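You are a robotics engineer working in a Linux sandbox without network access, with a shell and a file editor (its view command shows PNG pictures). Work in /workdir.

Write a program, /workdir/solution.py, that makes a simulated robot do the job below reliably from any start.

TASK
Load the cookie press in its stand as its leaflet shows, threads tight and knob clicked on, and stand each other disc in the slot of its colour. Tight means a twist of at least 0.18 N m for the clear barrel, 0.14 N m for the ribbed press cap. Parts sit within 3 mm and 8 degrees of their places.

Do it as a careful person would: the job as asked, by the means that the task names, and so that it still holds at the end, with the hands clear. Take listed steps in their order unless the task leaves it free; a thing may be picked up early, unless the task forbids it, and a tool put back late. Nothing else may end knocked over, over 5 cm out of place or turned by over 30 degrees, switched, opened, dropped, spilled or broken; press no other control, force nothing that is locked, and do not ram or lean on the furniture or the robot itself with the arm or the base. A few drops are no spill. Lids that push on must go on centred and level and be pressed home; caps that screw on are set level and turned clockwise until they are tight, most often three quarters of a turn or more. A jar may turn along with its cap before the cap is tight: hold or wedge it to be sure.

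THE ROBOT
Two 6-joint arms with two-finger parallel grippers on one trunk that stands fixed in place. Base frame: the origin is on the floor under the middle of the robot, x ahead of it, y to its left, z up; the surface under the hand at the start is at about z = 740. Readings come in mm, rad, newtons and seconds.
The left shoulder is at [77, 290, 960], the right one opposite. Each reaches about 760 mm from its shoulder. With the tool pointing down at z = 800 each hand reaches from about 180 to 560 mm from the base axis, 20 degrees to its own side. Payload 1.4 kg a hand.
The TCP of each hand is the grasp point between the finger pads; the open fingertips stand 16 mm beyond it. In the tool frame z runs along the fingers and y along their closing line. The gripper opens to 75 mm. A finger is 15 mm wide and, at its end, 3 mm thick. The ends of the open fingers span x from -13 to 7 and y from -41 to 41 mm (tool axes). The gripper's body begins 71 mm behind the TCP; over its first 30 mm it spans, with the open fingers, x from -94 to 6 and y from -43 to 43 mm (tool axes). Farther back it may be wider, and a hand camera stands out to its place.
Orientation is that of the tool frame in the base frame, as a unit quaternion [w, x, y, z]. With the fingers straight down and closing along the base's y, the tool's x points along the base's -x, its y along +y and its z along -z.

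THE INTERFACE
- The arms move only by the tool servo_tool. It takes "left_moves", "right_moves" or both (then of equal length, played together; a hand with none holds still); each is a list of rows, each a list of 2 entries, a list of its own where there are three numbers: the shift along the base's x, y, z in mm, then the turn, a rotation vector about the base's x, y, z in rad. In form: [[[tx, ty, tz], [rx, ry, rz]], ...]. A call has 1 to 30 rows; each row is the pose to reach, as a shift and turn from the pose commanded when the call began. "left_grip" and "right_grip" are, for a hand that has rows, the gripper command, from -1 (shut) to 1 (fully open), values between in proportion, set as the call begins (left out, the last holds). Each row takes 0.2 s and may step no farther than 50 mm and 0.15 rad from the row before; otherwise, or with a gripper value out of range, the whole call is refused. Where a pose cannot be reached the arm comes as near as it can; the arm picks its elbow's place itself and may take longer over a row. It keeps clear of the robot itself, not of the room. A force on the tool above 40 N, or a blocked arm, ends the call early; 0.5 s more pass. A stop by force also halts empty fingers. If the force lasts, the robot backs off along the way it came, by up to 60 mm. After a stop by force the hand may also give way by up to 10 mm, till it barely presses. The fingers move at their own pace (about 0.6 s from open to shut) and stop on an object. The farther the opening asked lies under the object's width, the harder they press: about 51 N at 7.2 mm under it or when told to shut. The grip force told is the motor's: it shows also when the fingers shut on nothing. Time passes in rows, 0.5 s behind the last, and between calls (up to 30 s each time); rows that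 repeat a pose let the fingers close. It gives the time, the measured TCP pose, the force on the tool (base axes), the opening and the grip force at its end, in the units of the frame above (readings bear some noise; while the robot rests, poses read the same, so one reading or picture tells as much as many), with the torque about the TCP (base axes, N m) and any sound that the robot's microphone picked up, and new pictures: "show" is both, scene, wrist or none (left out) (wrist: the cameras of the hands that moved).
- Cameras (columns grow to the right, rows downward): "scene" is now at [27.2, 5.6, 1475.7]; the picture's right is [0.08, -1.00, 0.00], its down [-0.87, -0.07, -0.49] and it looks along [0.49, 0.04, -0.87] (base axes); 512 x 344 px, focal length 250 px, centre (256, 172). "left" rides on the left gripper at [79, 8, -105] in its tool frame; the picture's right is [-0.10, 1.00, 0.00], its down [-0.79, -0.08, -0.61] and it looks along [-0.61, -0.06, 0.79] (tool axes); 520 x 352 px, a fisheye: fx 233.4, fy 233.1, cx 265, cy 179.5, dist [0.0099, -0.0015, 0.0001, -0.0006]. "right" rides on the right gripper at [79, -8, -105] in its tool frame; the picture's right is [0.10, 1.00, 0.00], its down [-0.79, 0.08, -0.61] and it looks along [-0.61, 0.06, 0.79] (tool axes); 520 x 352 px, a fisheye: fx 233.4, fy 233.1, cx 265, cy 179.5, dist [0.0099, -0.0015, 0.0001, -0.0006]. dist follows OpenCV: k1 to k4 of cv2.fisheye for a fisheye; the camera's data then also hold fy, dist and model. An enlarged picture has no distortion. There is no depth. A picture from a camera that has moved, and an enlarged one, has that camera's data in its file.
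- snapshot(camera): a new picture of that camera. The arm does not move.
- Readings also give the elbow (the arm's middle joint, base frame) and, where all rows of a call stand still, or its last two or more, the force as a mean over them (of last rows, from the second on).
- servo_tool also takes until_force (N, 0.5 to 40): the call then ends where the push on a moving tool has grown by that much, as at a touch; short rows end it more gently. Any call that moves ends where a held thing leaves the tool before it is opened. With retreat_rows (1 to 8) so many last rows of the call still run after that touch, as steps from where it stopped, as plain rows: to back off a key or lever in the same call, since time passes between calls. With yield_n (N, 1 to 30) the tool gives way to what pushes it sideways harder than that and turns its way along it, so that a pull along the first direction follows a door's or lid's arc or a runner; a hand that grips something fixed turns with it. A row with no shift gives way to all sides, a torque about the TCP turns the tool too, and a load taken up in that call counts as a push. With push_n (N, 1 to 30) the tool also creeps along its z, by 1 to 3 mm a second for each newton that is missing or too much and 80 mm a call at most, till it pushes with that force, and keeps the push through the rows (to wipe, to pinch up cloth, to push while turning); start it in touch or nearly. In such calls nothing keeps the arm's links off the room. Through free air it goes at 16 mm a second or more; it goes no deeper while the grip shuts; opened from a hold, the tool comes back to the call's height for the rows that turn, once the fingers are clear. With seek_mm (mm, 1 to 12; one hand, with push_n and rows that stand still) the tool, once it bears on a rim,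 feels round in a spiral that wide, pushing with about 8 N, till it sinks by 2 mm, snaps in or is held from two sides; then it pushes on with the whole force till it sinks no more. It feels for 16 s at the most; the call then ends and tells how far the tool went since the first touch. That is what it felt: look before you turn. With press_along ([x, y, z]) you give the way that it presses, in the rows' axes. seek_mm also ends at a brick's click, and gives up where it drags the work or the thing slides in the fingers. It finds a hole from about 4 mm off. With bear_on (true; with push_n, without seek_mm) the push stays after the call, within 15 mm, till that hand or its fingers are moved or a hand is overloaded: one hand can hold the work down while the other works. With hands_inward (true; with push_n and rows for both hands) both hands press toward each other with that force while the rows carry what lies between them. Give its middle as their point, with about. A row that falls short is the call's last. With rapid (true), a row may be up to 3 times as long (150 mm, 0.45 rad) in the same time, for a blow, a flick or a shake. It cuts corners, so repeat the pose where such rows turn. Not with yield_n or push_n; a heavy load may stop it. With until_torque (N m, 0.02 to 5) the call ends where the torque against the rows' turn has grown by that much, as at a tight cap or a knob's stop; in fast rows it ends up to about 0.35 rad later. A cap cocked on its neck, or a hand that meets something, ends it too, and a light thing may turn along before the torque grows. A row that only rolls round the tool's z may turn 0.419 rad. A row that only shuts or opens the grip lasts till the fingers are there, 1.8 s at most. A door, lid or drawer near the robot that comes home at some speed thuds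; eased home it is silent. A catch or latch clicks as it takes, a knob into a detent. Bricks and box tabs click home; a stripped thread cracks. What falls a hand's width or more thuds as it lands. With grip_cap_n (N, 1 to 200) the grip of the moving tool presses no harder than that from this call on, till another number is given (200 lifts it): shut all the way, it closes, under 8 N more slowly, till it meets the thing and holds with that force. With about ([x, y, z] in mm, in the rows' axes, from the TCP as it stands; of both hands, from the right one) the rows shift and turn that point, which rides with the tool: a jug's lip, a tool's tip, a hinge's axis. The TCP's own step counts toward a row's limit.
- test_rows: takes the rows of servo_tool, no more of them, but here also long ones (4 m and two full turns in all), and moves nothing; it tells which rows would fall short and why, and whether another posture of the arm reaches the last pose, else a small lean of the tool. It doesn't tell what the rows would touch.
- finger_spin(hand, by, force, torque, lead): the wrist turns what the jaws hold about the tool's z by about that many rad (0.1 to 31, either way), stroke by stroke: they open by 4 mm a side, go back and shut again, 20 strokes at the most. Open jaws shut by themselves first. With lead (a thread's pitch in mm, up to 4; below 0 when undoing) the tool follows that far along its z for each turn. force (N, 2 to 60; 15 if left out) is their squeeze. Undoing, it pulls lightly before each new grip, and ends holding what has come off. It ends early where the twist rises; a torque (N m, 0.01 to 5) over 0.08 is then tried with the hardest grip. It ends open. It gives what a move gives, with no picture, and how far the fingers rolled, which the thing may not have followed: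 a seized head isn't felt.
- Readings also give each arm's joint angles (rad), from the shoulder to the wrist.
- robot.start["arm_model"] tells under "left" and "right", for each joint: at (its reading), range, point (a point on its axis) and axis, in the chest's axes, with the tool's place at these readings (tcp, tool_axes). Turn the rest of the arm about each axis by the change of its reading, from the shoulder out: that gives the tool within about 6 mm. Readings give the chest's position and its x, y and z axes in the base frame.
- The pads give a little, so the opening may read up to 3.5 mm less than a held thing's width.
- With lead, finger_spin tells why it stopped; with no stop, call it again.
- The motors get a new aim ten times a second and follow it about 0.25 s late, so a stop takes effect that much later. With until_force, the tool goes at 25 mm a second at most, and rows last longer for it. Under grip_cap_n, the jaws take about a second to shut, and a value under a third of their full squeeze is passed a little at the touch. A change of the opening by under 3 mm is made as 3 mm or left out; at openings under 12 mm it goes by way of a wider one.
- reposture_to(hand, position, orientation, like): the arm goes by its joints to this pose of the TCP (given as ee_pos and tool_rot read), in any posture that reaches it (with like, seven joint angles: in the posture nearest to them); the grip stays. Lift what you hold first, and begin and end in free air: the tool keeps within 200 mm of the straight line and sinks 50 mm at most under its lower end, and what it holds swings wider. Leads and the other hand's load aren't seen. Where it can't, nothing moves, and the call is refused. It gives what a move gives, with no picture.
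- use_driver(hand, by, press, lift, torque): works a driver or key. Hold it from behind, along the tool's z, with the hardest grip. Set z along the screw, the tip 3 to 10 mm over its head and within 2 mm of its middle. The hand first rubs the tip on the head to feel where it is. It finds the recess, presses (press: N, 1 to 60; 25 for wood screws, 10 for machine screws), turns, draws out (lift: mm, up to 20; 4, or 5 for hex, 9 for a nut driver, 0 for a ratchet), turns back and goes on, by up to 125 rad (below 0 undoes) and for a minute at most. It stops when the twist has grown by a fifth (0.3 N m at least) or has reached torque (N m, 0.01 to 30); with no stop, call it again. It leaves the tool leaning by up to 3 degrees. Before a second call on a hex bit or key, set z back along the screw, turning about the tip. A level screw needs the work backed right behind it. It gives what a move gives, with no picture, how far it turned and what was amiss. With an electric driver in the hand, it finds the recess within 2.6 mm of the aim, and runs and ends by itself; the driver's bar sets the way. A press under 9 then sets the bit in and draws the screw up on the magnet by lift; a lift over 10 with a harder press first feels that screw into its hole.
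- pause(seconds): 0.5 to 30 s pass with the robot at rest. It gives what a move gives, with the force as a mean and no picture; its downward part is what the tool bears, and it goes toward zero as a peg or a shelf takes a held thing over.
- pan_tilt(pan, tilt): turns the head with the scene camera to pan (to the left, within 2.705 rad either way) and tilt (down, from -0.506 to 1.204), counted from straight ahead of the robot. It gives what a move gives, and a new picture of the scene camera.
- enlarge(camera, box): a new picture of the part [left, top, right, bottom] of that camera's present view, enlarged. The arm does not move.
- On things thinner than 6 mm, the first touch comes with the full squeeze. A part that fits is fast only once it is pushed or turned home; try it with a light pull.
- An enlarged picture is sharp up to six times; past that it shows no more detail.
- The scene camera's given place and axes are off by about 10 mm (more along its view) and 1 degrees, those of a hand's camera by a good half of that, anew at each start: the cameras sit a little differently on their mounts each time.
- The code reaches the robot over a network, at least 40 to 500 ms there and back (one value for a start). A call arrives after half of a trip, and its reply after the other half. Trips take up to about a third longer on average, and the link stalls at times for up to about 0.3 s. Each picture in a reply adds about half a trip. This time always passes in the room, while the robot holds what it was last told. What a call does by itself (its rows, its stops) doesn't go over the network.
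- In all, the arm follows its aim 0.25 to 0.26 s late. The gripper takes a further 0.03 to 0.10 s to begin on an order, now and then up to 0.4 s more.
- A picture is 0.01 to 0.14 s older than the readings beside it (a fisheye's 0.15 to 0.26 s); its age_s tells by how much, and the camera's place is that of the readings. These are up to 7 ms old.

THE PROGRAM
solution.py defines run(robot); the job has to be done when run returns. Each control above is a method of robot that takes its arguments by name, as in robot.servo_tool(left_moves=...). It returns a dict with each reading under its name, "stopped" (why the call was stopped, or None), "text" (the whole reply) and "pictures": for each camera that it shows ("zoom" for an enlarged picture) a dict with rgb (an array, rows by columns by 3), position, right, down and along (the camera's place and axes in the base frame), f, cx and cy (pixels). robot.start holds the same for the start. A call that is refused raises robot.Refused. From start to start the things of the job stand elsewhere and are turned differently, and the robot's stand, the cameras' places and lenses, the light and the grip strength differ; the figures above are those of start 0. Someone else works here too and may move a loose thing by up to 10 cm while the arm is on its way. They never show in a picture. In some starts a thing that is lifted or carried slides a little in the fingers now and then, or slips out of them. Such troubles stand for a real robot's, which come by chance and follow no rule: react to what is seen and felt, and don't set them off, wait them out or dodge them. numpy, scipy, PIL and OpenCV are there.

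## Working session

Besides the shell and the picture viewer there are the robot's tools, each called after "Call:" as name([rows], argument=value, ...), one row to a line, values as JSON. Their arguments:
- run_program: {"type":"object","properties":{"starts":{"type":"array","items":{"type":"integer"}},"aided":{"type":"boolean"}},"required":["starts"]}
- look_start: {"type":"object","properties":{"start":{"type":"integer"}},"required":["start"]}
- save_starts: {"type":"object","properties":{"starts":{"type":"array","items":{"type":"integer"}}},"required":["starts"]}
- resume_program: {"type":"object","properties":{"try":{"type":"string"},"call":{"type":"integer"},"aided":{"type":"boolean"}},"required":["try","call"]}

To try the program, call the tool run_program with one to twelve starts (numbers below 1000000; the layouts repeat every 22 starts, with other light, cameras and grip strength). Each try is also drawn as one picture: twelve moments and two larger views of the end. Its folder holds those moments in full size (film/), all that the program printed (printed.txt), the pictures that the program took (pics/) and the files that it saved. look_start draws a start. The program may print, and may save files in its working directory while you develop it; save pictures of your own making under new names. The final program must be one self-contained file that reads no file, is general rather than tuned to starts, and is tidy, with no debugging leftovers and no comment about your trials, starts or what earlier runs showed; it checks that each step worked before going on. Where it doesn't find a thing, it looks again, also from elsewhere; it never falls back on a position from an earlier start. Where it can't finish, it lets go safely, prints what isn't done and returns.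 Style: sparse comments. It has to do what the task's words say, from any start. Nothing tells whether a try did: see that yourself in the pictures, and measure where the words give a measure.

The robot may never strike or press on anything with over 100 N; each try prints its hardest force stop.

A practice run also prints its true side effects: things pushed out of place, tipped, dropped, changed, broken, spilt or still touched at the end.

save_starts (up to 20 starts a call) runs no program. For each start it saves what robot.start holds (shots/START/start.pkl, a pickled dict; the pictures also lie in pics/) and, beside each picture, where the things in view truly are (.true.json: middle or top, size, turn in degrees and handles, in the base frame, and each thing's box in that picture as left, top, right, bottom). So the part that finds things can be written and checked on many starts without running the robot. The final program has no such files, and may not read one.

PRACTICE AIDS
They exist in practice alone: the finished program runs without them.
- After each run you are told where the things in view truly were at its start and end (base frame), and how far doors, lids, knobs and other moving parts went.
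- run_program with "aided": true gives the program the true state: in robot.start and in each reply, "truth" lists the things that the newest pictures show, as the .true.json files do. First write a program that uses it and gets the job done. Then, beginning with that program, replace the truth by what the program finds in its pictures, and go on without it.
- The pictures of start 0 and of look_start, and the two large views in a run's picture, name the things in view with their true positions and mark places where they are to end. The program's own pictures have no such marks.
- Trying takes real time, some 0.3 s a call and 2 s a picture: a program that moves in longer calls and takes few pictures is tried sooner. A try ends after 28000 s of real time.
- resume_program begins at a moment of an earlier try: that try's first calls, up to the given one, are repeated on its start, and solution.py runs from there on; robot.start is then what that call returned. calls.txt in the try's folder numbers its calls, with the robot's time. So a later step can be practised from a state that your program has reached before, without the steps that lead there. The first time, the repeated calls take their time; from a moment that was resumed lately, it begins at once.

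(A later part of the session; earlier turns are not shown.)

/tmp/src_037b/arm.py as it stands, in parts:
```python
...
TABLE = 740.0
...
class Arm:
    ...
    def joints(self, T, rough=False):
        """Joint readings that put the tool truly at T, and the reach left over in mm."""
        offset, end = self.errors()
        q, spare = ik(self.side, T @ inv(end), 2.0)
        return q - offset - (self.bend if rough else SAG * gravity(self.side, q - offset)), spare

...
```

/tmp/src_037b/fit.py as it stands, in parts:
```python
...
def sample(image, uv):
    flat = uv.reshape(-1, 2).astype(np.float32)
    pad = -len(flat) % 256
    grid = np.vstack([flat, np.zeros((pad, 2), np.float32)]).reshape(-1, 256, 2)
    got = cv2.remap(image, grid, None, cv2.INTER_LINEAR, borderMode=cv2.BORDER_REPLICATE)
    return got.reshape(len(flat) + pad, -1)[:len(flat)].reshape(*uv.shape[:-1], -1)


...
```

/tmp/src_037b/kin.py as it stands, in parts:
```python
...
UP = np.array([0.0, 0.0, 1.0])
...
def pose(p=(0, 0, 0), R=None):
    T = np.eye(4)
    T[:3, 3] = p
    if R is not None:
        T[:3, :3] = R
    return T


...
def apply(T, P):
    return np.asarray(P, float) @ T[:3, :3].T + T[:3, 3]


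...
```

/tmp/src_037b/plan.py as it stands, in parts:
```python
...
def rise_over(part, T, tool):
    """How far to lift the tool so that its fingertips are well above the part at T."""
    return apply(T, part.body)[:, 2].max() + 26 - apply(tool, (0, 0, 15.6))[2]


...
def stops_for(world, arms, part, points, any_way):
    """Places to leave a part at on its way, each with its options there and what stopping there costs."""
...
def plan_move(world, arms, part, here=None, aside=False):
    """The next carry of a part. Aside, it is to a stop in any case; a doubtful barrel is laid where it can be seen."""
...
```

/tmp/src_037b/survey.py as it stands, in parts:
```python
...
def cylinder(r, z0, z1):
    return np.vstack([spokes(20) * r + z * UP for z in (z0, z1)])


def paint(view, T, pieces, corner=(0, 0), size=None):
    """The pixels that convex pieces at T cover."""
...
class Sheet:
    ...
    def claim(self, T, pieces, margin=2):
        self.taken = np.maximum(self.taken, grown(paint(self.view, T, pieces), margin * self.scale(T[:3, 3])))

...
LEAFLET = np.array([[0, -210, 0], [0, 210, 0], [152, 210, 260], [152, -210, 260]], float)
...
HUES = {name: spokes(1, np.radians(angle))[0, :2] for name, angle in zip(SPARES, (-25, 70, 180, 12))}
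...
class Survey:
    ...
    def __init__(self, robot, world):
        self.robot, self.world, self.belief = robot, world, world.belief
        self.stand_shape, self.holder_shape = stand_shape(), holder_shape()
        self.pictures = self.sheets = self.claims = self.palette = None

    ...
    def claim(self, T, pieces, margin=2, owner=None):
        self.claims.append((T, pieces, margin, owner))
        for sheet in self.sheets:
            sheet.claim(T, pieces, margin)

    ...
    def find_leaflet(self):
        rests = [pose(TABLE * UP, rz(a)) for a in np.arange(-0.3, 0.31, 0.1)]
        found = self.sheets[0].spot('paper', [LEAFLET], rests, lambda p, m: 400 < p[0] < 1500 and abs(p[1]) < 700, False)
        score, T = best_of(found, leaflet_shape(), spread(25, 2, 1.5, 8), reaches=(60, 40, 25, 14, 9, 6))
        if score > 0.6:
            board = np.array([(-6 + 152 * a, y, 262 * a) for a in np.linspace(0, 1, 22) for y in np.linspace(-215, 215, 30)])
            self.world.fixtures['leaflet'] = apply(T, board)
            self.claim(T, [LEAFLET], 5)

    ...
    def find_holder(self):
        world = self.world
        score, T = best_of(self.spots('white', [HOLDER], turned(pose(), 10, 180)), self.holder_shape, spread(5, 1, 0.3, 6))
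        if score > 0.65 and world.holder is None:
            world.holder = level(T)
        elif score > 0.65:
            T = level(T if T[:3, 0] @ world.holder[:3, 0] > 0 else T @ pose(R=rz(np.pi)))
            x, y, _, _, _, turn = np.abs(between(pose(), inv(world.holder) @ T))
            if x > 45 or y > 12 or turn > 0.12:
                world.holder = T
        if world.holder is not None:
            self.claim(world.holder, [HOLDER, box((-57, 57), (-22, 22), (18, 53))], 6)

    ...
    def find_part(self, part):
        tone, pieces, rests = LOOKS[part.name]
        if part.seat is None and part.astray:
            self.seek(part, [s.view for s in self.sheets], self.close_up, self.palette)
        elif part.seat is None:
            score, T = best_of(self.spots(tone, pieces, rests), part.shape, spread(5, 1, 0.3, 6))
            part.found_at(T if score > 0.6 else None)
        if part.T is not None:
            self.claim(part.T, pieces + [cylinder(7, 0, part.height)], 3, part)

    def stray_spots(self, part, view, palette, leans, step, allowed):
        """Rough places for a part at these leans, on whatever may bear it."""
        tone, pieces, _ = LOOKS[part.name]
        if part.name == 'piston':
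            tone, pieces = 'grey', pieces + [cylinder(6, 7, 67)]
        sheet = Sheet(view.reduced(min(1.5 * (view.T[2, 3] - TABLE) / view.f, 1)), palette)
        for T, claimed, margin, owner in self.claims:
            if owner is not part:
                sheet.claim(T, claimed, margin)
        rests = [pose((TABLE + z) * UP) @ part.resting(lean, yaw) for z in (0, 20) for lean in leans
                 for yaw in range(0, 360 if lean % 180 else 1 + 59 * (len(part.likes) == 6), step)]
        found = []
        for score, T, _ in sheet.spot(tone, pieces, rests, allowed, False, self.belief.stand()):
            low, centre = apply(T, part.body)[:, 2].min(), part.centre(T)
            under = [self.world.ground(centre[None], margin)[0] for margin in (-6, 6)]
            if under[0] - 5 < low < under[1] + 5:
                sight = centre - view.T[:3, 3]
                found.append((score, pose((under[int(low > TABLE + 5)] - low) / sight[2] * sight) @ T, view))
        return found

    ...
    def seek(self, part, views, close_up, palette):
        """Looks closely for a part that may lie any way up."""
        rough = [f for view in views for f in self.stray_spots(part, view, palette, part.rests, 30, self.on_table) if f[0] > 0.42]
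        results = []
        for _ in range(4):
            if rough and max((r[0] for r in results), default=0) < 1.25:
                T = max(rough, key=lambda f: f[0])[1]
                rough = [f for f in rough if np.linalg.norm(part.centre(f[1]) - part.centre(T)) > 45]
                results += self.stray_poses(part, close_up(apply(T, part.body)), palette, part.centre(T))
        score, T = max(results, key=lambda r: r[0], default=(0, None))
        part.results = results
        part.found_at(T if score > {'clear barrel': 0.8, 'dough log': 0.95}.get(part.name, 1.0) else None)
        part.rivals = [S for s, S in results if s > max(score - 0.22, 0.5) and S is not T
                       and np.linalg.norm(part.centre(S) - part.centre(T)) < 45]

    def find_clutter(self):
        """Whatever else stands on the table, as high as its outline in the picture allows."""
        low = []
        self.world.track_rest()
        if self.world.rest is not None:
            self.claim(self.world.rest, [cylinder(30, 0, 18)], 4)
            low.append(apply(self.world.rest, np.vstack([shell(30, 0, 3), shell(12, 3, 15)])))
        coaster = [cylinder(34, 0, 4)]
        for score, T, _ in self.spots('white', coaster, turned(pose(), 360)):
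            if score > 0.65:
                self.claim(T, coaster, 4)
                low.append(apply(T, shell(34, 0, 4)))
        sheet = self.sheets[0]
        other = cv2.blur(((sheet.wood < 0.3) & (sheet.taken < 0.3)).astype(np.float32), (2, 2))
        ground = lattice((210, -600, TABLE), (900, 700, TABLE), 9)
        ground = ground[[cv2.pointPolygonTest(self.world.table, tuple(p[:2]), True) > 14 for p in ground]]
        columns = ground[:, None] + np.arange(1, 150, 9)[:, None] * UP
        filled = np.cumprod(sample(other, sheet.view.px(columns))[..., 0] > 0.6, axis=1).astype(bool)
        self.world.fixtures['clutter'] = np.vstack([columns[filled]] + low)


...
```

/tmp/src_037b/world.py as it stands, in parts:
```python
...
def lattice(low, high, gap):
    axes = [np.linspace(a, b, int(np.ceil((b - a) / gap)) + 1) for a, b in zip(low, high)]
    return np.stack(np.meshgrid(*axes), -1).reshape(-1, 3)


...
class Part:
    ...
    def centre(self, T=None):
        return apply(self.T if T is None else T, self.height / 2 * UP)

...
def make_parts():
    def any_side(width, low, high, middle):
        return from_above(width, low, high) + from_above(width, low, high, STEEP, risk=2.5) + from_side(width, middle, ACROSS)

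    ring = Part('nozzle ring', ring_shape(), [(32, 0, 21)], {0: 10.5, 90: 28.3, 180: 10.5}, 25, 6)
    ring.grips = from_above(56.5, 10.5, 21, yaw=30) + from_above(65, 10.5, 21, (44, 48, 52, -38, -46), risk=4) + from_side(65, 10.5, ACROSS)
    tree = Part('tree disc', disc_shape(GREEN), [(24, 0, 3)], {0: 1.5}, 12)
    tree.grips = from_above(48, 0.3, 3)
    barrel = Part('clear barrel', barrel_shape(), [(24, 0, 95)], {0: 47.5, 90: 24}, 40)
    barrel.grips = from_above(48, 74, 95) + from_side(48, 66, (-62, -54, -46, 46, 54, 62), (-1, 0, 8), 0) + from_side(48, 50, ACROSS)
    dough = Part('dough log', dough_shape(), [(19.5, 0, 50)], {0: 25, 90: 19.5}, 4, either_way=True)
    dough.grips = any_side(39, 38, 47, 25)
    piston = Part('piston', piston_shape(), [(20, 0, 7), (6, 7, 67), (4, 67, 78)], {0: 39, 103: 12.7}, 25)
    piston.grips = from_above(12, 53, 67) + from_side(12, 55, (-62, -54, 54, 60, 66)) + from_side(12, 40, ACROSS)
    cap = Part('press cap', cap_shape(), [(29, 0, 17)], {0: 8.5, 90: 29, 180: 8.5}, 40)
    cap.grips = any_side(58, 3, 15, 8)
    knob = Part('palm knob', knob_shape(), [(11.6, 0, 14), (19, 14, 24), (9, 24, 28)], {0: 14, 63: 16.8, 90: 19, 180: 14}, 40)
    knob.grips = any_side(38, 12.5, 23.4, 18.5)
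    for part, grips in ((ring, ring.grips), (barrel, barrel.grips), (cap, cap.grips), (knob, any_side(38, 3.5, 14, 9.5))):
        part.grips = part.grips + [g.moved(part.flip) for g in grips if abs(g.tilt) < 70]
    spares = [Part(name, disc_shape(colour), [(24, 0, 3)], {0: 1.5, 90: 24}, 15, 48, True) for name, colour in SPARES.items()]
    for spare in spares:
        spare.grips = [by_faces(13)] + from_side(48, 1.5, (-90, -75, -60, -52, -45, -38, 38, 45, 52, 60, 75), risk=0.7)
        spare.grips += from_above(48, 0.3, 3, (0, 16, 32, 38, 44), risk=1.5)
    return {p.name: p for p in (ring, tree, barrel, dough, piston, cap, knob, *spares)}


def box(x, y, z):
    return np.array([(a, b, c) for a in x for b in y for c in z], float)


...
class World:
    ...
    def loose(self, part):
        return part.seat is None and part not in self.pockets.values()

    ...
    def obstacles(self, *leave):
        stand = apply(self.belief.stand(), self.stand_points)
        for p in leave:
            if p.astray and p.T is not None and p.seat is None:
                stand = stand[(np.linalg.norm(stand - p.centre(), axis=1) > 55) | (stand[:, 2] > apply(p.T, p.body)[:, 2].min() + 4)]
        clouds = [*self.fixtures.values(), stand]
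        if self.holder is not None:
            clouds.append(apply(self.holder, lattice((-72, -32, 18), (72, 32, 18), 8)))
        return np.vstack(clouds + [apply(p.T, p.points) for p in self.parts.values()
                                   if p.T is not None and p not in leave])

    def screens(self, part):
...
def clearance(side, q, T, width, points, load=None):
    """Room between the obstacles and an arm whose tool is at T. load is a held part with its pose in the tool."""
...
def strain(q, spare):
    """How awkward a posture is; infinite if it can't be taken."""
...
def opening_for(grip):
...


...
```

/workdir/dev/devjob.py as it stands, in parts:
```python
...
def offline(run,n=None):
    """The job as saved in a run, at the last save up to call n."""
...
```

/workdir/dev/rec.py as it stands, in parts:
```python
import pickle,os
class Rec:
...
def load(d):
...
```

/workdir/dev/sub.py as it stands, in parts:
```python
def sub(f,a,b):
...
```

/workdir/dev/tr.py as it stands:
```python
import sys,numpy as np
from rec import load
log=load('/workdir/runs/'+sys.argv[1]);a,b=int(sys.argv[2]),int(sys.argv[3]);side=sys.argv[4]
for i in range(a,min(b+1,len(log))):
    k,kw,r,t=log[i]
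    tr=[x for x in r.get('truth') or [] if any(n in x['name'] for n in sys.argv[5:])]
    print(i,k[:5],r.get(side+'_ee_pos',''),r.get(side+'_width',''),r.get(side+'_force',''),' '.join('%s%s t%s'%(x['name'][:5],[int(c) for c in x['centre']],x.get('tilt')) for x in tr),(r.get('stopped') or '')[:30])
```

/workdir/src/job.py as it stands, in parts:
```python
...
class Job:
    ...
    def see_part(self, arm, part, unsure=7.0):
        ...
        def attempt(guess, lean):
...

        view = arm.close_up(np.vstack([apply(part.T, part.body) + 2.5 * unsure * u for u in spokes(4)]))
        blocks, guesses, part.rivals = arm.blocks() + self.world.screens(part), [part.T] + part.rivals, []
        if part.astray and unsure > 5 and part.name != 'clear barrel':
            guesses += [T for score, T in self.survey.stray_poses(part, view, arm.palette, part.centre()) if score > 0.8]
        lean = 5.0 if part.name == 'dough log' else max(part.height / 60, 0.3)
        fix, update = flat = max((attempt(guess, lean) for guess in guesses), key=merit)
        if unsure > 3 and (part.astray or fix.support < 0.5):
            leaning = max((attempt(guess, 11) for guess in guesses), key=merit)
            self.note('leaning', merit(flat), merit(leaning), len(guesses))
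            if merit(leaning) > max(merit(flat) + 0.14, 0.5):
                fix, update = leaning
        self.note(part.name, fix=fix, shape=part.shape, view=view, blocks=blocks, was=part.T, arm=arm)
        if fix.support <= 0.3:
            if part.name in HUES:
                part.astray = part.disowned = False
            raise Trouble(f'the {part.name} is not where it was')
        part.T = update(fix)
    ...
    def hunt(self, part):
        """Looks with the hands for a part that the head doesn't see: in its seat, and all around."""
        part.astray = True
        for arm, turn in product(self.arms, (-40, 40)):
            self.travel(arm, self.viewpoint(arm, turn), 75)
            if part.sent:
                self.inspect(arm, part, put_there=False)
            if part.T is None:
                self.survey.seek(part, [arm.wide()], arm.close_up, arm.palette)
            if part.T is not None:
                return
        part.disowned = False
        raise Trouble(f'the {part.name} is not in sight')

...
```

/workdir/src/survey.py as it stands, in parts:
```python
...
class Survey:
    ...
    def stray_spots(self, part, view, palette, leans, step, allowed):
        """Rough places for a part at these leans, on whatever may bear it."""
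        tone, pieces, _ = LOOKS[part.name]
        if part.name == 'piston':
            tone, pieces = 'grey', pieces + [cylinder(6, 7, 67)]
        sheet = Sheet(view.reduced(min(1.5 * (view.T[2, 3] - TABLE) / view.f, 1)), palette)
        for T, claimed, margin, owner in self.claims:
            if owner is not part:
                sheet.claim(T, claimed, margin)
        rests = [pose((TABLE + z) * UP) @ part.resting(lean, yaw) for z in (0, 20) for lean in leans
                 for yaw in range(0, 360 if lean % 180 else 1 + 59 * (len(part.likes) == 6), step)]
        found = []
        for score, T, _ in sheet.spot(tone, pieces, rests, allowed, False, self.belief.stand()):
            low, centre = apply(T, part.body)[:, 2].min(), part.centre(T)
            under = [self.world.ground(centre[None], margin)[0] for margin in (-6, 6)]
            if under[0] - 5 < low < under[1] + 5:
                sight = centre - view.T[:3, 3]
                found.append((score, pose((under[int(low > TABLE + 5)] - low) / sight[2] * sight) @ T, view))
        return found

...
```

View /tmp/a.png

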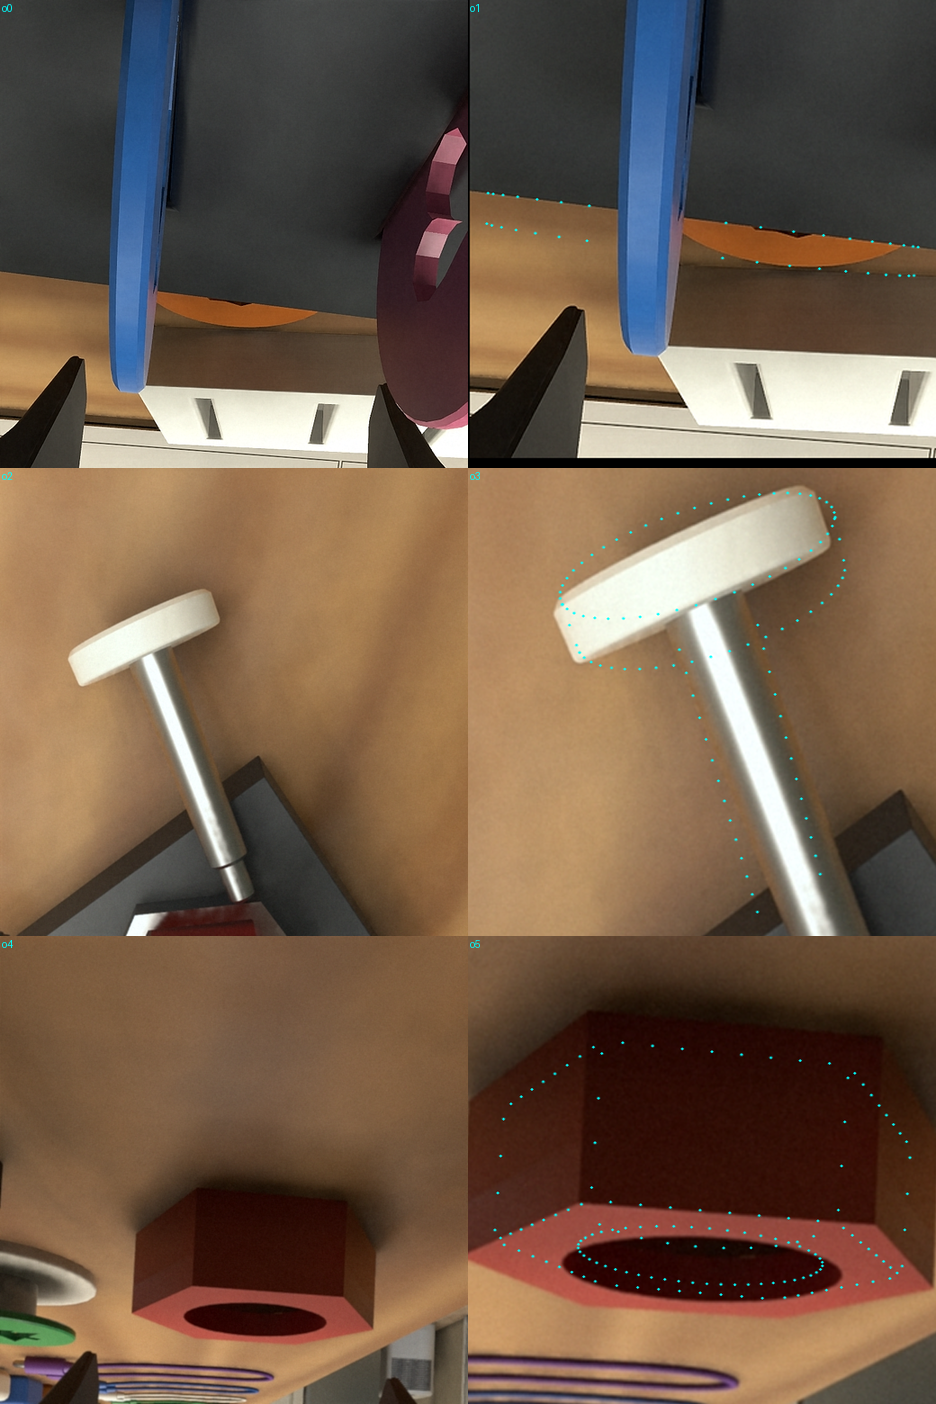

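```bash
cd /workdir; sed -n '/^def search/,/^$/p;/^def swivelled/,/^$/p' src/*.py; grep -n "def search" -A32 src/*.py | head -60
```

```text
def search(shape, view, T, prior, blocks=(), radius=None, others=(), plain=False, rough=False):
    """Fits a part that may be some way off its expected pose T, or off one of the others."""
    radius = radius or float(np.clip(3 * np.sqrt(np.linalg.eigvalsh(prior[:3, :3])[-1]), 7, 60))
    ray = view.rays([view.w / 2, view.h / 2])
    deep = np.sqrt(ray @ prior[:3, :3] @ ray)
    starts = sorted((s for S in (T, *others) for k in ((0, -1.3, 1.3) if deep > 1.5 else (0,))
                     for s in slide(shape, view, pose(k * deep * ray) @ S, radius, blocks, 2, plain)), key=lambda s: -s[0])
    reaches = [r for r in (6, 4, 2.5) if r < radius / 3] + ([3, 2.5] if rough else [1.8, 1.8, 1.2, 0.8, 0.5, 0.5])
    fixes = [refine(shape, [view], S, prior, blocks, reaches, T, plain)
             for score, S in starts[:4] if score > 0.7 * starts[0][0]]
    return max(fixes, key=lambda f: f.count, default=Fix(T, prior, 0.0, 0, 9.0))

def swivelled(T, about, degrees):
    return [pose(about, rz(np.radians(a))) @ pose(-about) @ T for a in degrees]
from kin import *
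import cv2
from copy import copy

src/arm.py:340:def search(shape, view, T, prior, blocks=(), radius=None, others=(), plain=False, rough=False):
src/arm.py-341-    """Fits a part that may be some way off its expected pose T, or off one of the others."""
src/arm.py-342-    radius = radius or float(np.clip(3 * np.sqrt(np.linalg.eigvalsh(prior[:3, :3])[-1]), 7, 60))
src/arm.py-343-    ray = view.rays([view.w / 2, view.h / 2])
src/arm.py-344-    deep = np.sqrt(ray @ prior[:3, :3] @ ray)
src/arm.py-345-    starts = sorted((s for S in (T, *others) for k in ((0, -1.3, 1.3) if deep > 1.5 else (0,))
src/arm.py-346-                     for s in slide(shape, view, pose(k * deep * ray) @ S, radius, blocks, 2, plain)), key=lambda s: -s[0])
src/arm.py-347-    reaches = [r for r in (6, 4, 2.5) if r < radius / 3] + ([3, 2.5] if rough else [1.8, 1.8, 1.2, 0.8, 0.5, 0.5])
src/arm.py-348-    fixes = [refine(shape, [view], S, prior, blocks, reaches, T, plain)
src/arm.py-349-             for score, S in starts[:4] if score > 0.7 * starts[0][0]]
src/arm.py-350-    return max(fixes, key=lambda f: f.count, default=Fix(T, prior, 0.0, 0, 9.0))
src/arm.py-351-
src/arm.py-352-
src/arm.py-353-def swivelled(T, about, degrees):
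src/arm.py-354-    return [pose(about, rz(np.radians(a))) @ pose(-about) @ T for a in degrees]
```

```bash
cd /workdir; . dev/env; python3 - <<'E'
from sub import sub
sub('src/job.py','''            leaning = max((attempt(guess, 11) for guess in guesses), key=merit)
''','''            if part.name == 'piston':
                guesses += [pose(T[:3, 3], rot(a * np.cross(T[:3, 2], UP))) @ pose(R=T[:3, :3]) for T in guesses for a in (0.25, 0.5)]
            leaning = max((attempt(guess, 11) for guess in guesses), key=merit)
''')
E
OMP_NUM_THREADS=1 timeout 570 python3 dev/t_astray3.py
```

```text
027_start67 99 clear barrel true 72/777 BAD 89/764 0.65 BAD 89/764 0.65
027_start67 103 clear barrel true 72/777 BAD 89/764 0.67 BAD 89/764 0.67
027_start68 304 palm knob true 180/776 BAD 0/774 0.42 ok  179/776 0.63
027_start68 401 heart disc true 90/786 BAD 88/761 0.69 ok  90/785 0.83
027_start72 373 shell disc true 180/741 ok  0/741 0.26 BAD 26/770 0.88
027_start73 403 heart disc true 154/752 BAD 93/785 0.69 ok  24/748 0.56
036_start83 250 clear barrel true 104/797 BAD 89/786 0.62 BAD 89/786 0.62
036_start83 255 clear barrel true 104/797 BAD 89/786 0.54 BAD 89/786 0.54
037_start69 469 shell disc true 0/759 BAD 0/741 0.21 ok  0/757 0.78
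037_start75 420 piston true 81/766 BAD 136/773 0.14 ok  78/768 0.52
037_start75 431 piston true 81/766 BAD 101/751 0.26 ok  79/764 0.63
037_start93 267 palm knob true 180/754 BAD 0/746 0.95 ok  178/754 0.66
037_start93 269 palm knob true 180/754 BAD 0/746 0.83 ok  179/755 0.65
037_start93 319 palm knob true 61/757 BAD 90/758 0.21 ok  61/758 0.75
037_start94 73 tree disc true 0/759 BAD 2/767 0.65 ok  0/760 0.36
037_start95 58 nozzle ring true 180/750 BAD 177/757 0.64 BAD 177/757 0.64
037_start95 78 nozzle ring true 90/769 BAD 90/762 0.77 ok  90/772 0.47
037_start96 67 tree disc true 11/768 BAD 120/783 0.22 ok  13/767 0.60
[np.int64(112), np.int64(123)] 129 [ 0.97  3.86  8.75]
```

```bash
cd /workdir; . dev/env; python3 - <<'E'
from sub import sub
sub('src/survey.py','''box((-57, 57), (-22, 22), (18, 53))], 6)''','''box((-57, 57), (-22, 22), (18, 53))], 6, 'holder')''')
sub('src/survey.py','''            if owner is not part:
                sheet.claim''','''            if owner != part.name and not (owner == 'holder' and part.name in HUES and part.disowned):
                sheet.claim''')
sub('src/survey.py','''[cylinder(7, 0, part.height)], 3, part)''','''[cylinder(7, 0, part.height)], 3, part.name)''')
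sub('src/survey.py','''self.claims = self.palette = None''','''self.claims = self.palette = self.bystanders = None''')
sub('src/survey.py','''        rough = [f for view in views for f in self.stray_spots(part, view, palette, part.rests, 30, self.on_table) if f[0] > 0.42]
''','''        rough = [f for view in views for f in self.stray_spots(part, view, palette, part.rests, 30, self.on_table)
                 if f[0] > 0.42 and not self.stood_there(part.centre(f[1]))]
''')
sub('src/survey.py','''    def find_clutter(self):''','''    def stood_there(self, p):
        """Whether something that is no part of the job was seen at this point when all parts were accounted for."""
        return self.bystanders is not None and sample(self.bystanders[1], self.bystanders[0].px(p[None])).item() > 0.6

    def find_clutter(self):''')
sub('src/survey.py','''        ground = lattice((210, -600, TABLE)''','''        if self.bystanders is None and all(p.T is not None for p in self.world.parts.values()):
            self.bystanders = sheet.view, cv2.erode(other, np.ones((3, 3)))
        ground = lattice((210, -600, TABLE)''')
sub('src/job.py','''        part.astray = True
        for arm, turn in''','''        part.astray = part.disowned = True
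        for arm, turn in''')
sub('src/world.py','''        stand = apply(self.belief.stand(), self.stand_points)
        for p in leave:
            if p.astray and p.T is not None and p.seat is None:
                stand = stand[(np.linalg.norm(stand - p.centre(), axis=1) > 55) | (stand[:, 2] > apply(p.T, p.body)[:, 2].min() + 4)]
        clouds = [*self.fixtures.values(), stand]
        if self.holder is not None:
            clouds.append(apply(self.holder, lattice((-72, -32, 18), (72, 32, 18), 8)))
        return np.vstack(clouds + [apply(p.T, p.points) for p in self.parts.values()
                                   if p.T is not None and p not in leave])
''','''        """Points on all but these parts, and but the surface that a stray one of them lies on."""
        tops = apply(self.belief.stand(), self.stand_points)
        if self.holder is not None:
            tops = np.vstack([tops, apply(self.holder, lattice((-72, -32, 18), (72, 32, 18), 8))])
        for p in leave:
            if p.astray and p.T is not None and self.loose(p):
                low = apply(p.T, p.body)[:, 2].min()
                tops = tops[(np.linalg.norm(tops - p.centre(), axis=1) > 55) | (tops[:, 2] > low + 4)]
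        parts = [apply(p.T, p.points) for p in self.parts.values() if p.T is not None and p not in leave]
        return np.vstack([*self.fixtures.values(), tops, *parts])
''')
E
cat dev/t_map.py; grep -n "TROUBLE\|INJECT\|CRASH" runs/037_start{73,97,95,87}/notes.txt | cut -c1-150
```

```text
from devjob import *
ims=[]
for arg in sys.argv[1:]:
    run,n,name=arg.split(':');j,log=offline(run,int(n));w=j.world;p=[q for q in w.parts.values() if name in q.name][0]
    pts=w.obstacles(p)
    here=take_options(w,j.arms,p,pts);there=seat_options(w,j.arms,p)
    print(run,n,p.centre().round(),w.loose(p),{k:v.name[:5] for k,v in w.lodgers.items()},p.name in HUES and other_slots(w,p))
    for t in (here,there): print('  ',[f'{o.arm.side[0]} {o.grip.kind} {o.grip.tilt} {o.cost:.1f}' for o in t.values()])
    im=np.full((400,500,3),255,np.uint8)
    for x,y,z in pts[np.argsort(pts[:,2])]:
        c=cv2.applyColorMap(np.uint8([[np.clip((z-740)*1.6,0,255)]]),cv2.COLORMAP_JET)[0,0,::-1].tolist()
        cv2.circle(im,(int(250-y/2),int(470-x/2)),1,c,-1)
    x,y,_=p.centre();cv2.drawMarker(im,(int(250-y/2),int(470-x/2)),(255,0,255));cv2.putText(im,arg,(5,15),0,.5,(0,0,0));ims.append(im)
ims+=[ims[0]*0]*(len(ims)%2)
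Image.fromarray(np.vstack([np.hstack(ims[i:i+2]) for i in range(0,len(ims),2)])).save('/tmp/a.png')
runs/037_start73/notes.txt:107:187   352 INJECT drop piston 0.57 [373.3, -10.4, 954.8]
runs/037_start73/notes.txt:108:187   352 TROUBLE injected
runs/037_start73/notes.txt:113:199   387 TROUBLE no way to take the piston to its place
runs/037_start73/notes.txt:118:210   434 TROUBLE no way to take the piston to its place
runs/037_start73/notes.txt:123:221   478 TROUBLE no way to take the piston to its place
runs/037_start73/notes.txt:128:232   521 TROUBLE no way to take the piston to its place
runs/037_start73/notes.txt:133:243   566 TROUBLE no way to take the piston to its place
runs/037_start73/notes.txt:134:243   566 CRASH Trouble('no way to take the piston to its place')
runs/037_start97/notes.txt:47: 91   162 INJECT drop clear barrel 0.78 [410.1, -114.6, 883.2]
runs/037_start97/notes.txt:48: 91   162 TROUBLE injected
runs/037_start97/notes.txt:128:220   448 INJECT drop press cap 0.50 [476.1, -115.6, 971.8]
runs/037_start97/notes.txt:129:220   448 TROUBLE injected
runs/037_start97/notes.txt:232:380   773 INJECT drop shell disc 0.60 [541.4, 127.8, 836.5]
runs/037_start97/notes.txt:233:380   773 TROUBLE injected
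runs/037_start97/notes.txt:240:390   792 TROUBLE no way to take the shell disc to its place
runs/037_start97/notes.txt:245:398   814 TROUBLE no way to take the shell disc to its place
runs/037_start97/notes.txt:250:406   837 TROUBLE no way to take the shell disc to its place
runs/037_start97/notes.txt:255:414   859 TROUBLE no way to take the shell disc to its place
runs/037_start97/notes.txt:260:422   883 TROUBLE no way to take the shell disc to its place
runs/037_start97/notes.txt:261:422   883 CRASH Trouble('no way to take the shell disc to its place')
runs/037_start95/notes.txt:11: 34    70 INJECT drop nozzle ring 0.62 [350.6, 98.3, 835.9]
runs/037_start95/notes.txt:12: 34    70 TROUBLE injected
runs/037_start95/notes.txt:22: 47   105 TROUBLE the nozzle ring is not where it was
runs/037_start95/notes.txt:98:162   322 TROUBLE stopped in row 5 (left hand): the held thing left the tool; the commanded pose is now the measured one
runs/037_start95/notes.txt:179:297   635 INJECT drop piston 1 [394.6, 116.5, 966.8]
runs/037_start95/notes.txt:180:297   635 TROUBLE injected
runs/037_start95/notes.txt:194:337   875 TROUBLE the piston is not in sight
runs/037_start95/notes.txt:203:355   998 TROUBLE no way to take the piston to its place
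runs/037_start95/notes.txt:214:393  1223 TROUBLE the piston is not in sight
runs/037_start95/notes.txt:225:431  1498 TROUBLE the piston is not in sight
runs/037_start95/notes.txt:236:469  1760 TROUBLE the piston is not in sight
runs/037_start95/notes.txt:237:469  1760 CRASH Trouble('the piston is not in sight')
runs/037_start87/notes.txt:51: 96   143 INJECT drop clear barrel 0.66 [471.9, 264.8, 839.6]
runs/037_start87/notes.txt:52: 96   143 TROUBLE injected
runs/037_start87/notes.txt:148:287   483 TROUBLE the fingers missed the press cap
runs/037_start87/notes.txt:155:312   526 INJECT drop press cap 0.90 [251.2, -4.1, 793.7]
runs/037_start87/notes.txt:156:312   526 TROUBLE injected
runs/037_start87/notes.txt:260:486   836 INJECT drop shell disc 0.20 [438.2, -91.7, 875.9]
runs/037_start87/notes.txt:261:486   836 TROUBLE injected
runs/037_start87/notes.txt:272:511   909 TROUBLE the shell disc is not in sight
runs/037_start87/notes.txt:283:535   983 TROUBLE the shell disc is not in sight
runs/037_start87/notes.txt:294:559  1053 TROUBLE the shell disc is not in sight
runs/037_start87/notes.txt:305:583  1114 TROUBLE the shell disc is not in sight
runs/037_start87/notes.txt:316:607  1174 TROUBLE the shell disc is not in sight
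runs/037_start87/notes.txt:317:607  1174 CRASH Trouble('the shell disc is not in sight')
```

```bash
cd /workdir; . dev/env; OMP_NUM_THREADS=1 python3 dev/t_map.py 037_start73:210:piston 037_start97:398:shell 037_start95:355:piston; ls runs/037_start95/pics | tail -5; ls runs/037_start95/film; ls runs/037_start95
```

```text
037_start73 210 [253. -89. 752.] True {} False
   []
   ['l above 0 0.5', 'l above 8 0.0', 'l above 16 0.2', 'l above 24 0.4', 'l above 32 0.6', 'l above 38 0.9', 'l above 44 1.2', 'l above 48 1.1', 'l above 52 0.9', 'l above -12 0.6', 'l side -62 6.1', 'l side -54 4.9', 'l side 54 3.6', 'l side 60 3.3', 'l side 66 3.0', 'r above 24 3.2', 'r above 32 0.7', 'r above 38 0.9', 'r above 44 1.2', 'r above 48 1.1', 'r above 52 0.9', 'r side -62 6.8', 'r side -54 5.3', 'r side 54 3.7', 'r side 60 3.4', 'r side 66 3.0']
037_start97 398 [ 558.   44.  742.] True {np.int64(0): 'star ', np.int64(1): 'heart', np.int64(2): 'fish '} []
   ['l above 32 3.6', 'l above 38 4.2', 'l above 44 6.9', 'r above 38 12.0']
   ['l faces 0 0.0', 'l side -90 1.3', 'l side -75 1.4', 'l side -60 4.0', 'l side -52 5.5', 'l side 60 4.8', 'l side 75 1.7', 'r side -52 7.0']
037_start95 355 [ 654.  212.  779.] True {0: 'heart'} False
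   ['l side 90 9.8']
   ['l above 0 0.5', 'l above 8 0.0', 'l above 16 0.2', 'l above 24 0.4', 'l above 32 0.6', 'l above 38 0.9', 'l above 44 1.2', 'l above 48 1.1', 'l above 52 0.9', 'l above -12 0.7', 'l side -62 6.1', 'l side -54 4.9', 'l side 54 3.6', 'l side 60 3.3', 'l side 66 3.0', 'r above 24 3.3', 'r above 32 0.8', 'r above 38 0.9', 'r above 44 1.2', 'r above 48 1.1', 'r above 52 0.9', 'r side -62 6.8', 'r side -54 5.3', 'r side 54 3.7', 'r side 60 3.4', 'r side 66 3.0']
526_zoom.png
527_zoom.json
527_zoom.png
528_zoom.json
528_zoom.png
00_0s.png
01_56s.png
02_105s.png
03_168s.png
04_264s.png
05_394s.png
06_645s.png
07_819s.png
08_998s.png
09_1203s.png
10_1524s.png
11_1793s.png
calls.txt
film
film.png
fits
fits.pkl
log.pkl
notes.txt
pics
printed.txt
solution.py
state_018_35.1.pkl
state_042_79.7.pkl
state_053_115.3.pkl
state_074_167.7.pkl
state_102_213.7.pkl
state_126_250.6.pkl
state_128_255.7.pkl
state_151_288.4.pkl
state_173_332.6.pkl
state_191_394.3.pkl
state_211_438.8.pkl
state_261_564.1.pkl
state_286_605.7.pkl
state_308_644.6.pkl
state_346_929.8.pkl
state_353_956.8.pkl
state_364_1014.1.pkl
state_402_1265.0.pkl
state_440_1529.5.pkl
```

View /tmp/a.png

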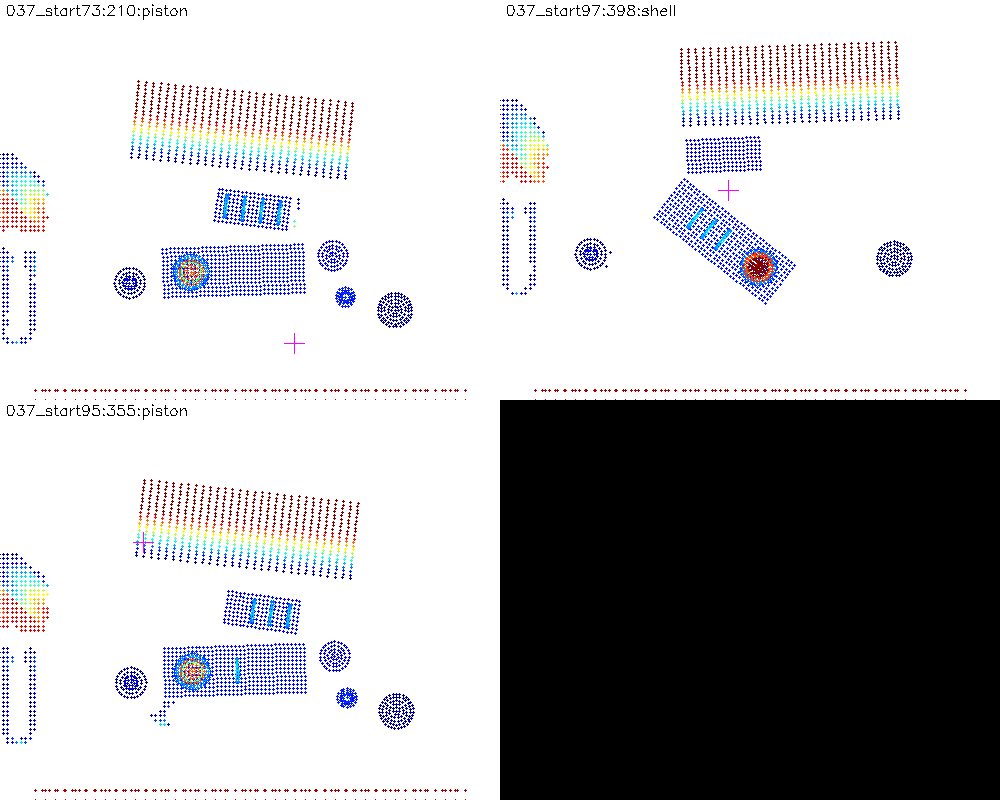

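```bash
cd /workdir; . dev/env; cat > /tmp/q.py <<'E'
from devjob import *
from collections import Counter
j,log=offline('037_start73',210);w=j.world;p=w.parts['piston'];pts=w.obstacles(p)
print(p.T.round(2))
for arm in j.arms:
  for g in p.grips:
    c=Counter();best=None
    for like in p.likes:
        T=p.T@like@g.G
        if T[2,2]>-.35: continue
        q,sp=arm.joints(T,rough=True);rise=rise_over(p,p.T,T);S=pose(rise*UP)@T;q2,sp2=arm.joints(S,rough=True)
        st=max(strain(q,sp),strain(q2,sp2+5));room=min(clearance(arm.side,q,T,opening_for(g),pts),clearance(arm.side,q2,S,opening_for(g),pts))
        if T[2,1]**2<.1: print(arm.side,g.kind,g.tilt,'z',T[:3,2].round(2),'y',T[:3,1].round(2),'strain %.1f room %.1f tips %.1f'%(st,room,apply(T,TIPS)[:,2].min()-740),q.round(2)) if abs(g.tilt)>=60 and T[2,1]**2<.02 else 0
j,log=offline('037_start97',398);w=j.world;p=w.parts['shell disc'];pts=w.obstacles(p)
sh=lambda T:[(a.side[0],g.kind,g.tilt,round(float(o.cost),1)) for (a,g),o in T.items()]
print(w.rest,p.astray)
for st,kind in stops_for(w,j.arms,p,pts,True): print(kind.get('slot'),None if 'spot' not in kind else kind['spot'][:3,3].round(),sh(st))
print(plan_move(w,j.arms,p).cost)
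E
OMP_NUM_THREADS=1 python3 /tmp/q.py; grep -n "LOW\|HIGH" src/kin.py | head -3
```

```text
[[  0.23   0.16  -0.96 289.91]
 [  0.05  -0.99  -0.15 -82.88]
 [ -0.97  -0.01  -0.24 761.01]
 [  0.     0.     0.     1.  ]]
left side -62 z [ 0.66  0.11 -0.75] y [-0.16  0.99  0.01] strain 1.0 room -33.8 tips 0.6 [-1.33  0.83  0.07 -0.93  0.73  1.5 ]
left side 60 z [ 0.68  0.12 -0.72] y [ 0.16 -0.99 -0.01] strain 1.0 room -32.9 tips 0.6 [-1.49  1.03 -0.01 -0.9   0.76 -1.42]
left side 66 z [ 0.6   0.11 -0.79] y [ 0.16 -0.99 -0.01] strain 0.9 room -30.4 tips 0.7 [-1.47  0.98  0.02 -0.91  0.66 -1.46]
left side -90 z [ 0.23  0.05 -0.97] y [-0.16  0.99  0.01] strain 0.5 room -10.2 tips 5.5 [-1.09  0.83 -0.05 -0.82  0.23  1.28]
left side -75 z [ 0.47  0.09 -0.88] y [-0.16  0.99  0.01] strain 0.7 room -10.1 tips 4.6 [-1.2   0.8   0.04 -0.91  0.49  1.37]
left side 75 z [ 0.47  0.09 -0.88] y [ 0.16 -0.99 -0.01] strain 0.8 room -36.6 tips 4.6 [-1.39  0.9   0.06 -0.93  0.5  -1.57]
left side 90 z [ 0.23  0.05 -0.97] y [ 0.16 -0.99 -0.01] strain 0.7 room -28.9 tips 5.5 [-1.29  0.83  0.05 -0.88  0.24 -1.66]
right side -62 z [ 0.66  0.11 -0.75] y [-0.16  0.99  0.01] strain 0.4 room -25.5 tips 0.6 [ 1.15  0.28  1.18 -2.01 -0.55 -0.79]
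right side 60 z [ 0.68  0.12 -0.72] y [ 0.16 -0.99 -0.01] strain inf room -30.6 tips 0.6 [ 1.46  0.64  1.22 -2.22 -0.69  2.01]
right side 66 z [ 0.6   0.11 -0.79] y [ 0.16 -0.99 -0.01] strain inf room -30.4 tips 0.7 [ 1.4   0.53  1.22 -2.1  -0.58  2.04]
right side -90 z [ 0.23  0.05 -0.97] y [-0.16  0.99  0.01] strain 0.1 room -7.8 tips 5.5 [ 0.86  0.35  0.78 -1.41 -0.11 -0.62]
right side -75 z [ 0.47  0.09 -0.88] y [-0.16  0.99  0.01] strain 0.2 room -11.0 tips 4.6 [ 0.98  0.26  1.   -1.71 -0.31 -0.69]
right side 75 z [ 0.47  0.09 -0.88] y [ 0.16 -0.99 -0.01] strain inf room -37.1 tips 4.6 [ 1.24  0.39  1.17 -1.9  -0.4   2.18]
right side 90 z [ 0.23  0.05 -0.97] y [ 0.16 -0.99 -0.01] strain inf room -28.9 tips 5.5 [ 1.09  0.29  1.04 -1.56 -0.15  2.28]
[[  1.     0.     0.   431.78]
 [ -0.     1.     0.   318.12]
 [  0.     0.     1.   740.  ]
 [  0.     0.     0.     1.  ]] True
None [ 380.  140.  740.] [('l', 'above', 0, 1.5), ('l', 'above', 16, 1.7), ('l', 'above', 32, 2.1), ('l', 'above', 38, 2.4), ('l', 'above', 44, 2.7), ('r', 'above', 0, 6.3), ('r', 'above', 16, 4.0), ('r', 'above', 32, 2.1), ('r', 'above', 38, 2.4), ('r', 'above', 44, 2.7)]
None [ 380. -160.  740.] [('l', 'above', 32, 2.1), ('l', 'above', 38, 2.4), ('l', 'above', 44, 2.7), ('r', 'above', 0, 1.5), ('r', 'above', 16, 1.7), ('r', 'above', 32, 2.1), ('r', 'above', 38, 2.4), ('r', 'above', 44, 2.7)]
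None [ 420.  200.  740.] [('l', 'above', 0, 1.5), ('l', 'above', 16, 1.7), ('l', 'above', 32, 2.1), ('l', 'above', 38, 2.4), ('l', 'above', 44, 2.7), ('r', 'above', 32, 4.8), ('r', 'above', 38, 2.8), ('r', 'above', 44, 2.7)]
None [ 460. -180.  740.] [('l', 'above', 32, 7.3), ('l', 'above', 38, 3.7), ('l', 'above', 44, 2.8), ('r', 'above', 0, 1.5), ('r', 'above', 16, 1.7), ('r', 'above', 32, 2.1), ('r', 'above', 38, 2.4), ('r', 'above', 44, 2.7)]
None [ 432.  318.  758.] [('l', 'side', -45, 6.7), ('l', 'side', -38, 2.5), ('l', 'side', 38, 2.8), ('l', 'side', 45, 3.2), ('l', 'side', 52, 3.0), ('l', 'above', 0, 1.5), ('l', 'above', 16, 1.7), ('l', 'above', 32, 2.2), ('l', 'above', 38, 2.6), ('l', 'above', 44, 2.9)]
inf
```

```bash
cd /workdir; . dev/env; python3 - <<'E'
from sub import sub
sub('src/survey.py','''            self.claim(T, [LEAFLET], 5)''','''            self.claim(T, [LEAFLET], 5, 'leaflet')''')
sub('src/survey.py','''            self.bystanders = sheet.view, cv2.erode(other, np.ones((3, 3)))
''','''            leaflet = sum(paint(sheet.view, T, pieces) for T, pieces, _, owner in self.claims if owner == 'leaflet')
            self.bystanders = sheet.view, cv2.erode(other, np.ones((3, 3))) + leaflet
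''')
sub('src/world.py','''(-90, -75, -60, -52, -45, -38, 38, 45, 52, 60, 75)''','''(-90, -75, -60, -56, -52, -45, -38, 38, 45, 52, 56, 60, 75)''')
E
sed -i 's/^j,log=offline(.037_start73.*/if 0:/; s/^print(p.T.round(2))/  pass/; s/^for arm in j.arms:/for arm in []:/' /tmp/q.py; OMP_NUM_THREADS=1 python3 /tmp/q.py | tail -2;  OMP_NUM_THREADS=1 python3 dev/t_seek2.py 037_start95:308 037_start88:330 037_start87:500 037_start75:415 2>&1 | tail -20; grep -n "INJECT\|TROUB\|survey" runs/037_start{88,75}/notes.txt | cut -c1-200 | tail -22
```

```text
None [ 432.  318.  758.] [('l', 'side', -45, 6.7), ('l', 'side', -38, 2.5), ('l', 'side', 38, 2.8), ('l', 'side', 45, 3.2), ('l', 'side', 52, 3.0), ('l', 'above', 0, 1.5), ('l', 'above', 16, 1.7), ('l', 'above', 32, 2.2), ('l', 'above', 38, 2.6), ('l', 'above', 44, 2.9)]
inf
037_start95:308 18s
   piston z763 t85 None 0.92:t79,z767 0.90:t103,z752 0.85:t65,z795
037_start88:330 1s
037_start87:500 1s
   shell  z782 t92 None 
037_start75:415 16s
   piston z766 t81 [-7 -1  7] 1.03:t137,z773 1.03:t137,z773 1.03:t103,z752
     plan 6s None
runs/037_start88/notes.txt:237:437   905 survey {'palm knob': [642, 457, 760, 130], 'star disc': [434, -178, 772, 90], 'fish disc': [430, -248, 772, 90], 'shell disc': [436, -143, 772, 90]}
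runs/037_start88/notes.txt:241:439   931 TROUBLE the palm knob is not where it was
runs/037_start75/notes.txt:1:  9    10 survey {'nozzle ring': [519, 261, 750, 0], 'tree disc': [430, 320, 760, 0], 'clear barrel': [343, 335, 764, 90], 'dough log': [354, -303, 765, 0], 'piston': [469
runs/037_start75/notes.txt:11: 31    61 INJECT drop nozzle ring 0.25 [499.8, 162.6, 827.1]
runs/037_start75/notes.txt:12: 31    61 TROUBLE injected
runs/037_start75/notes.txt:13: 38    69 survey {'nozzle ring': [523, 216, 750, 0], 'tree disc': [430, 314, 760, 0], 'clear barrel': [343, 330, 764, 90], 'dough log': [346, -308, 765, 0], 'piston': [46
runs/037_start75/notes.txt:66:116   189 TROUBLE the clear barrel is not where it was
runs/037_start75/notes.txt:67:121   196 survey {'clear barrel': [392, -212, 788, 0], 'dough log': [349, -310, 765, 0], 'piston': [466, -134, 779, 0], 'press cap': [584, -281, 748, 0], 'palm knob': [63
runs/037_start75/notes.txt:118:234   441 TROUBLE the thread of the clear barrel does not take
runs/037_start75/notes.txt:119:239   448 survey {'clear barrel': False, 'dough log': [349, -309, 765, 0], 'piston': [466, -133, 779, 0], 'press cap': [584, -280, 748, 0], 'palm knob': [632, -133, 754,
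runs/037_start75/notes.txt:196:359   712 INJECT drop piston 0.18 [458.8, -103.5, 916.2]
runs/037_start75/notes.txt:197:359   712 TROUBLE injected
runs/037_start75/notes.txt:198:369   720 survey {'piston': [426, -85, 765, 82], 'press cap': [584, -280, 748, 0], 'palm knob': [632, -133, 754, 0]}
runs/037_start75/notes.txt:205:384   761 TROUBLE stopped in row 3 (right hand): the force on the tool passed its limit at 40 N (the readings are from after the stop); the commanded pose is now the mea
runs/037_start75/notes.txt:206:394   769 survey {'piston': [426, -85, 765, 82], 'press cap': [584, -280, 748, 0], 'palm knob': [632, -132, 754, 0]}
runs/037_start75/notes.txt:213:408   810 TROUBLE stopped in row 3 (right hand): the force on the tool passed its limit at 40 N (the readings are from after the stop); the commanded pose is now the mea
runs/037_start75/notes.txt:214:418   818 survey {'piston': [424, -82, 773, 137], 'press cap': [585, -279, 748, 0], 'palm knob': [633, -132, 754, 0]}
runs/037_start75/notes.txt:218:420   838 TROUBLE the piston is not where it was
runs/037_start75/notes.txt:219:429   847 survey {'piston': [473, -139, 753, 103], 'press cap': [584, -280, 748, 0], 'palm knob': [633, -132, 754, 0]}
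runs/037_start75/notes.txt:223:431   865 TROUBLE the piston is not where it was
runs/037_start75/notes.txt:224:440   873 survey {'piston': [424, -82, 773, 137], 'press cap': [585, -279, 748, 0], 'palm knob': [633, -132, 754, 0]}
runs/037_start75/notes.txt:228:442   893 TROUBLE the piston is not where it was
```

```bash
cd /workdir; . dev/env; sed -n 198,213p runs/037_start75/notes.txt | cut -c1-170; python3 dev/tr.py 037_start75 374 385 right piston | cut -c1-200; OMP_NUM_THREADS=1 python3 dev/t_map.py 037_start75:373:piston | head -2
```

```text
369   720 survey {'piston': [426, -85, 765, 82], 'press cap': [584, -280, 748, 0], 'palm knob': [632, -133, 754, 0]}
369   720 == save piston
371   738 leaning 0.48 0.56 2
371   738 piston sup 0.48/64 [-1.7 -2.3 0.1|0.2 0.4 0.2]
371   738 plan piston right side -54 8.50 4.87 None None
373   747 leaning 0.76 0.74 1
373   747 piston sup 0.76/98 [1.1 0.9 0.6|1.0 1.2 -0.5]
384   761 TROUBLE stopped in row 3 (right hand): the force on the tool passed its limit at 40 N (the readings are from after the stop); the commanded pose is now the meas
394   769 survey {'piston': [426, -85, 765, 82], 'press cap': [584, -280, 748, 0], 'palm knob': [632, -132, 754, 0]}
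394   769 == save piston
396   789 leaning 0.54 0.65 2
396   789 piston sup 0.54/72 [0.1 -1.8 -0.5|0.5 0.8 0.0]
396   789 plan piston right side -54 9.48 4.87 None None
398   796 leaning 0.82 0.81 1
398   796 piston sup 0.82/96 [-0.6 0.4 0.5|0.8 1.0 -0.5]
408   810 TROUBLE stopped in row 3 (right hand): the force on the tool passed its limit at 40 N (the readings are from after the stop); the commanded pose is now the meas
374 servo [407.7, -74.0, 807.3] 31.5 [-4.1, -1.7, 1.7] press[427, -83, 766] t80 
375 servo [411.2, -70.6, 810.6] 31.5 [-3.5, -2.3, 2.0] press[427, -83, 766] t80 
376 servo [409.4, -70.5, 790.7] 31.5 [-4.0, -3.0, 11.2] press[427, -83, 766] t80 
377 servo [407.4, -71.4, 793.4] 31.5 [1.2, 0.4, -3.9] press[427, -83, 766] t80 
378 servo [408.0, -70.4, 789.9] 31.5 [-4.7, -3.4, 12.3] press[427, -83, 766] t80 
379 servo [406.8, -72.0, 794.6] 31.5 [-0.3, -0.8, -4.1] press[427, -83, 766] t80 
380 servo [409.5, -71.2, 790.1] 31.5 [-7.3, -2.4, 15.9] press[427, -83, 766] t80 
381 servo [409.4, -73.3, 795.3] 31.5 [-0.1, 0.0, -3.6] press[427, -83, 766] t80 
382 servo [410.1, -70.6, 790.6] 31.5 [-7.0, -5.7, 11.4] press[427, -83, 766] t80 
383 servo [406.8, -71.6, 794.5] 31.5 [3.1, 3.8, -3.4] press[427, -83, 766] t80 
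384 servo [408.1, -70.5, 791.0] 31.5 [0.9, -0.5, 1.1] press[427, -83, 766] t80 stopped in row 3 (right hand):
385 repos [408.8, -71.3, 791.0] 31.5 [-1.1, -0.3, 0.7] press[427, -83, 766] t80 
037_start75 373 [426. -85. 765.] True {} False
   ['l side -54 9.9', 'r side -62 9.0', 'r side -54 9.6', 'r side -90 6.0', 'r side -75 5.8', 'r side 75 8.7', 'r side 90 8.3']
```

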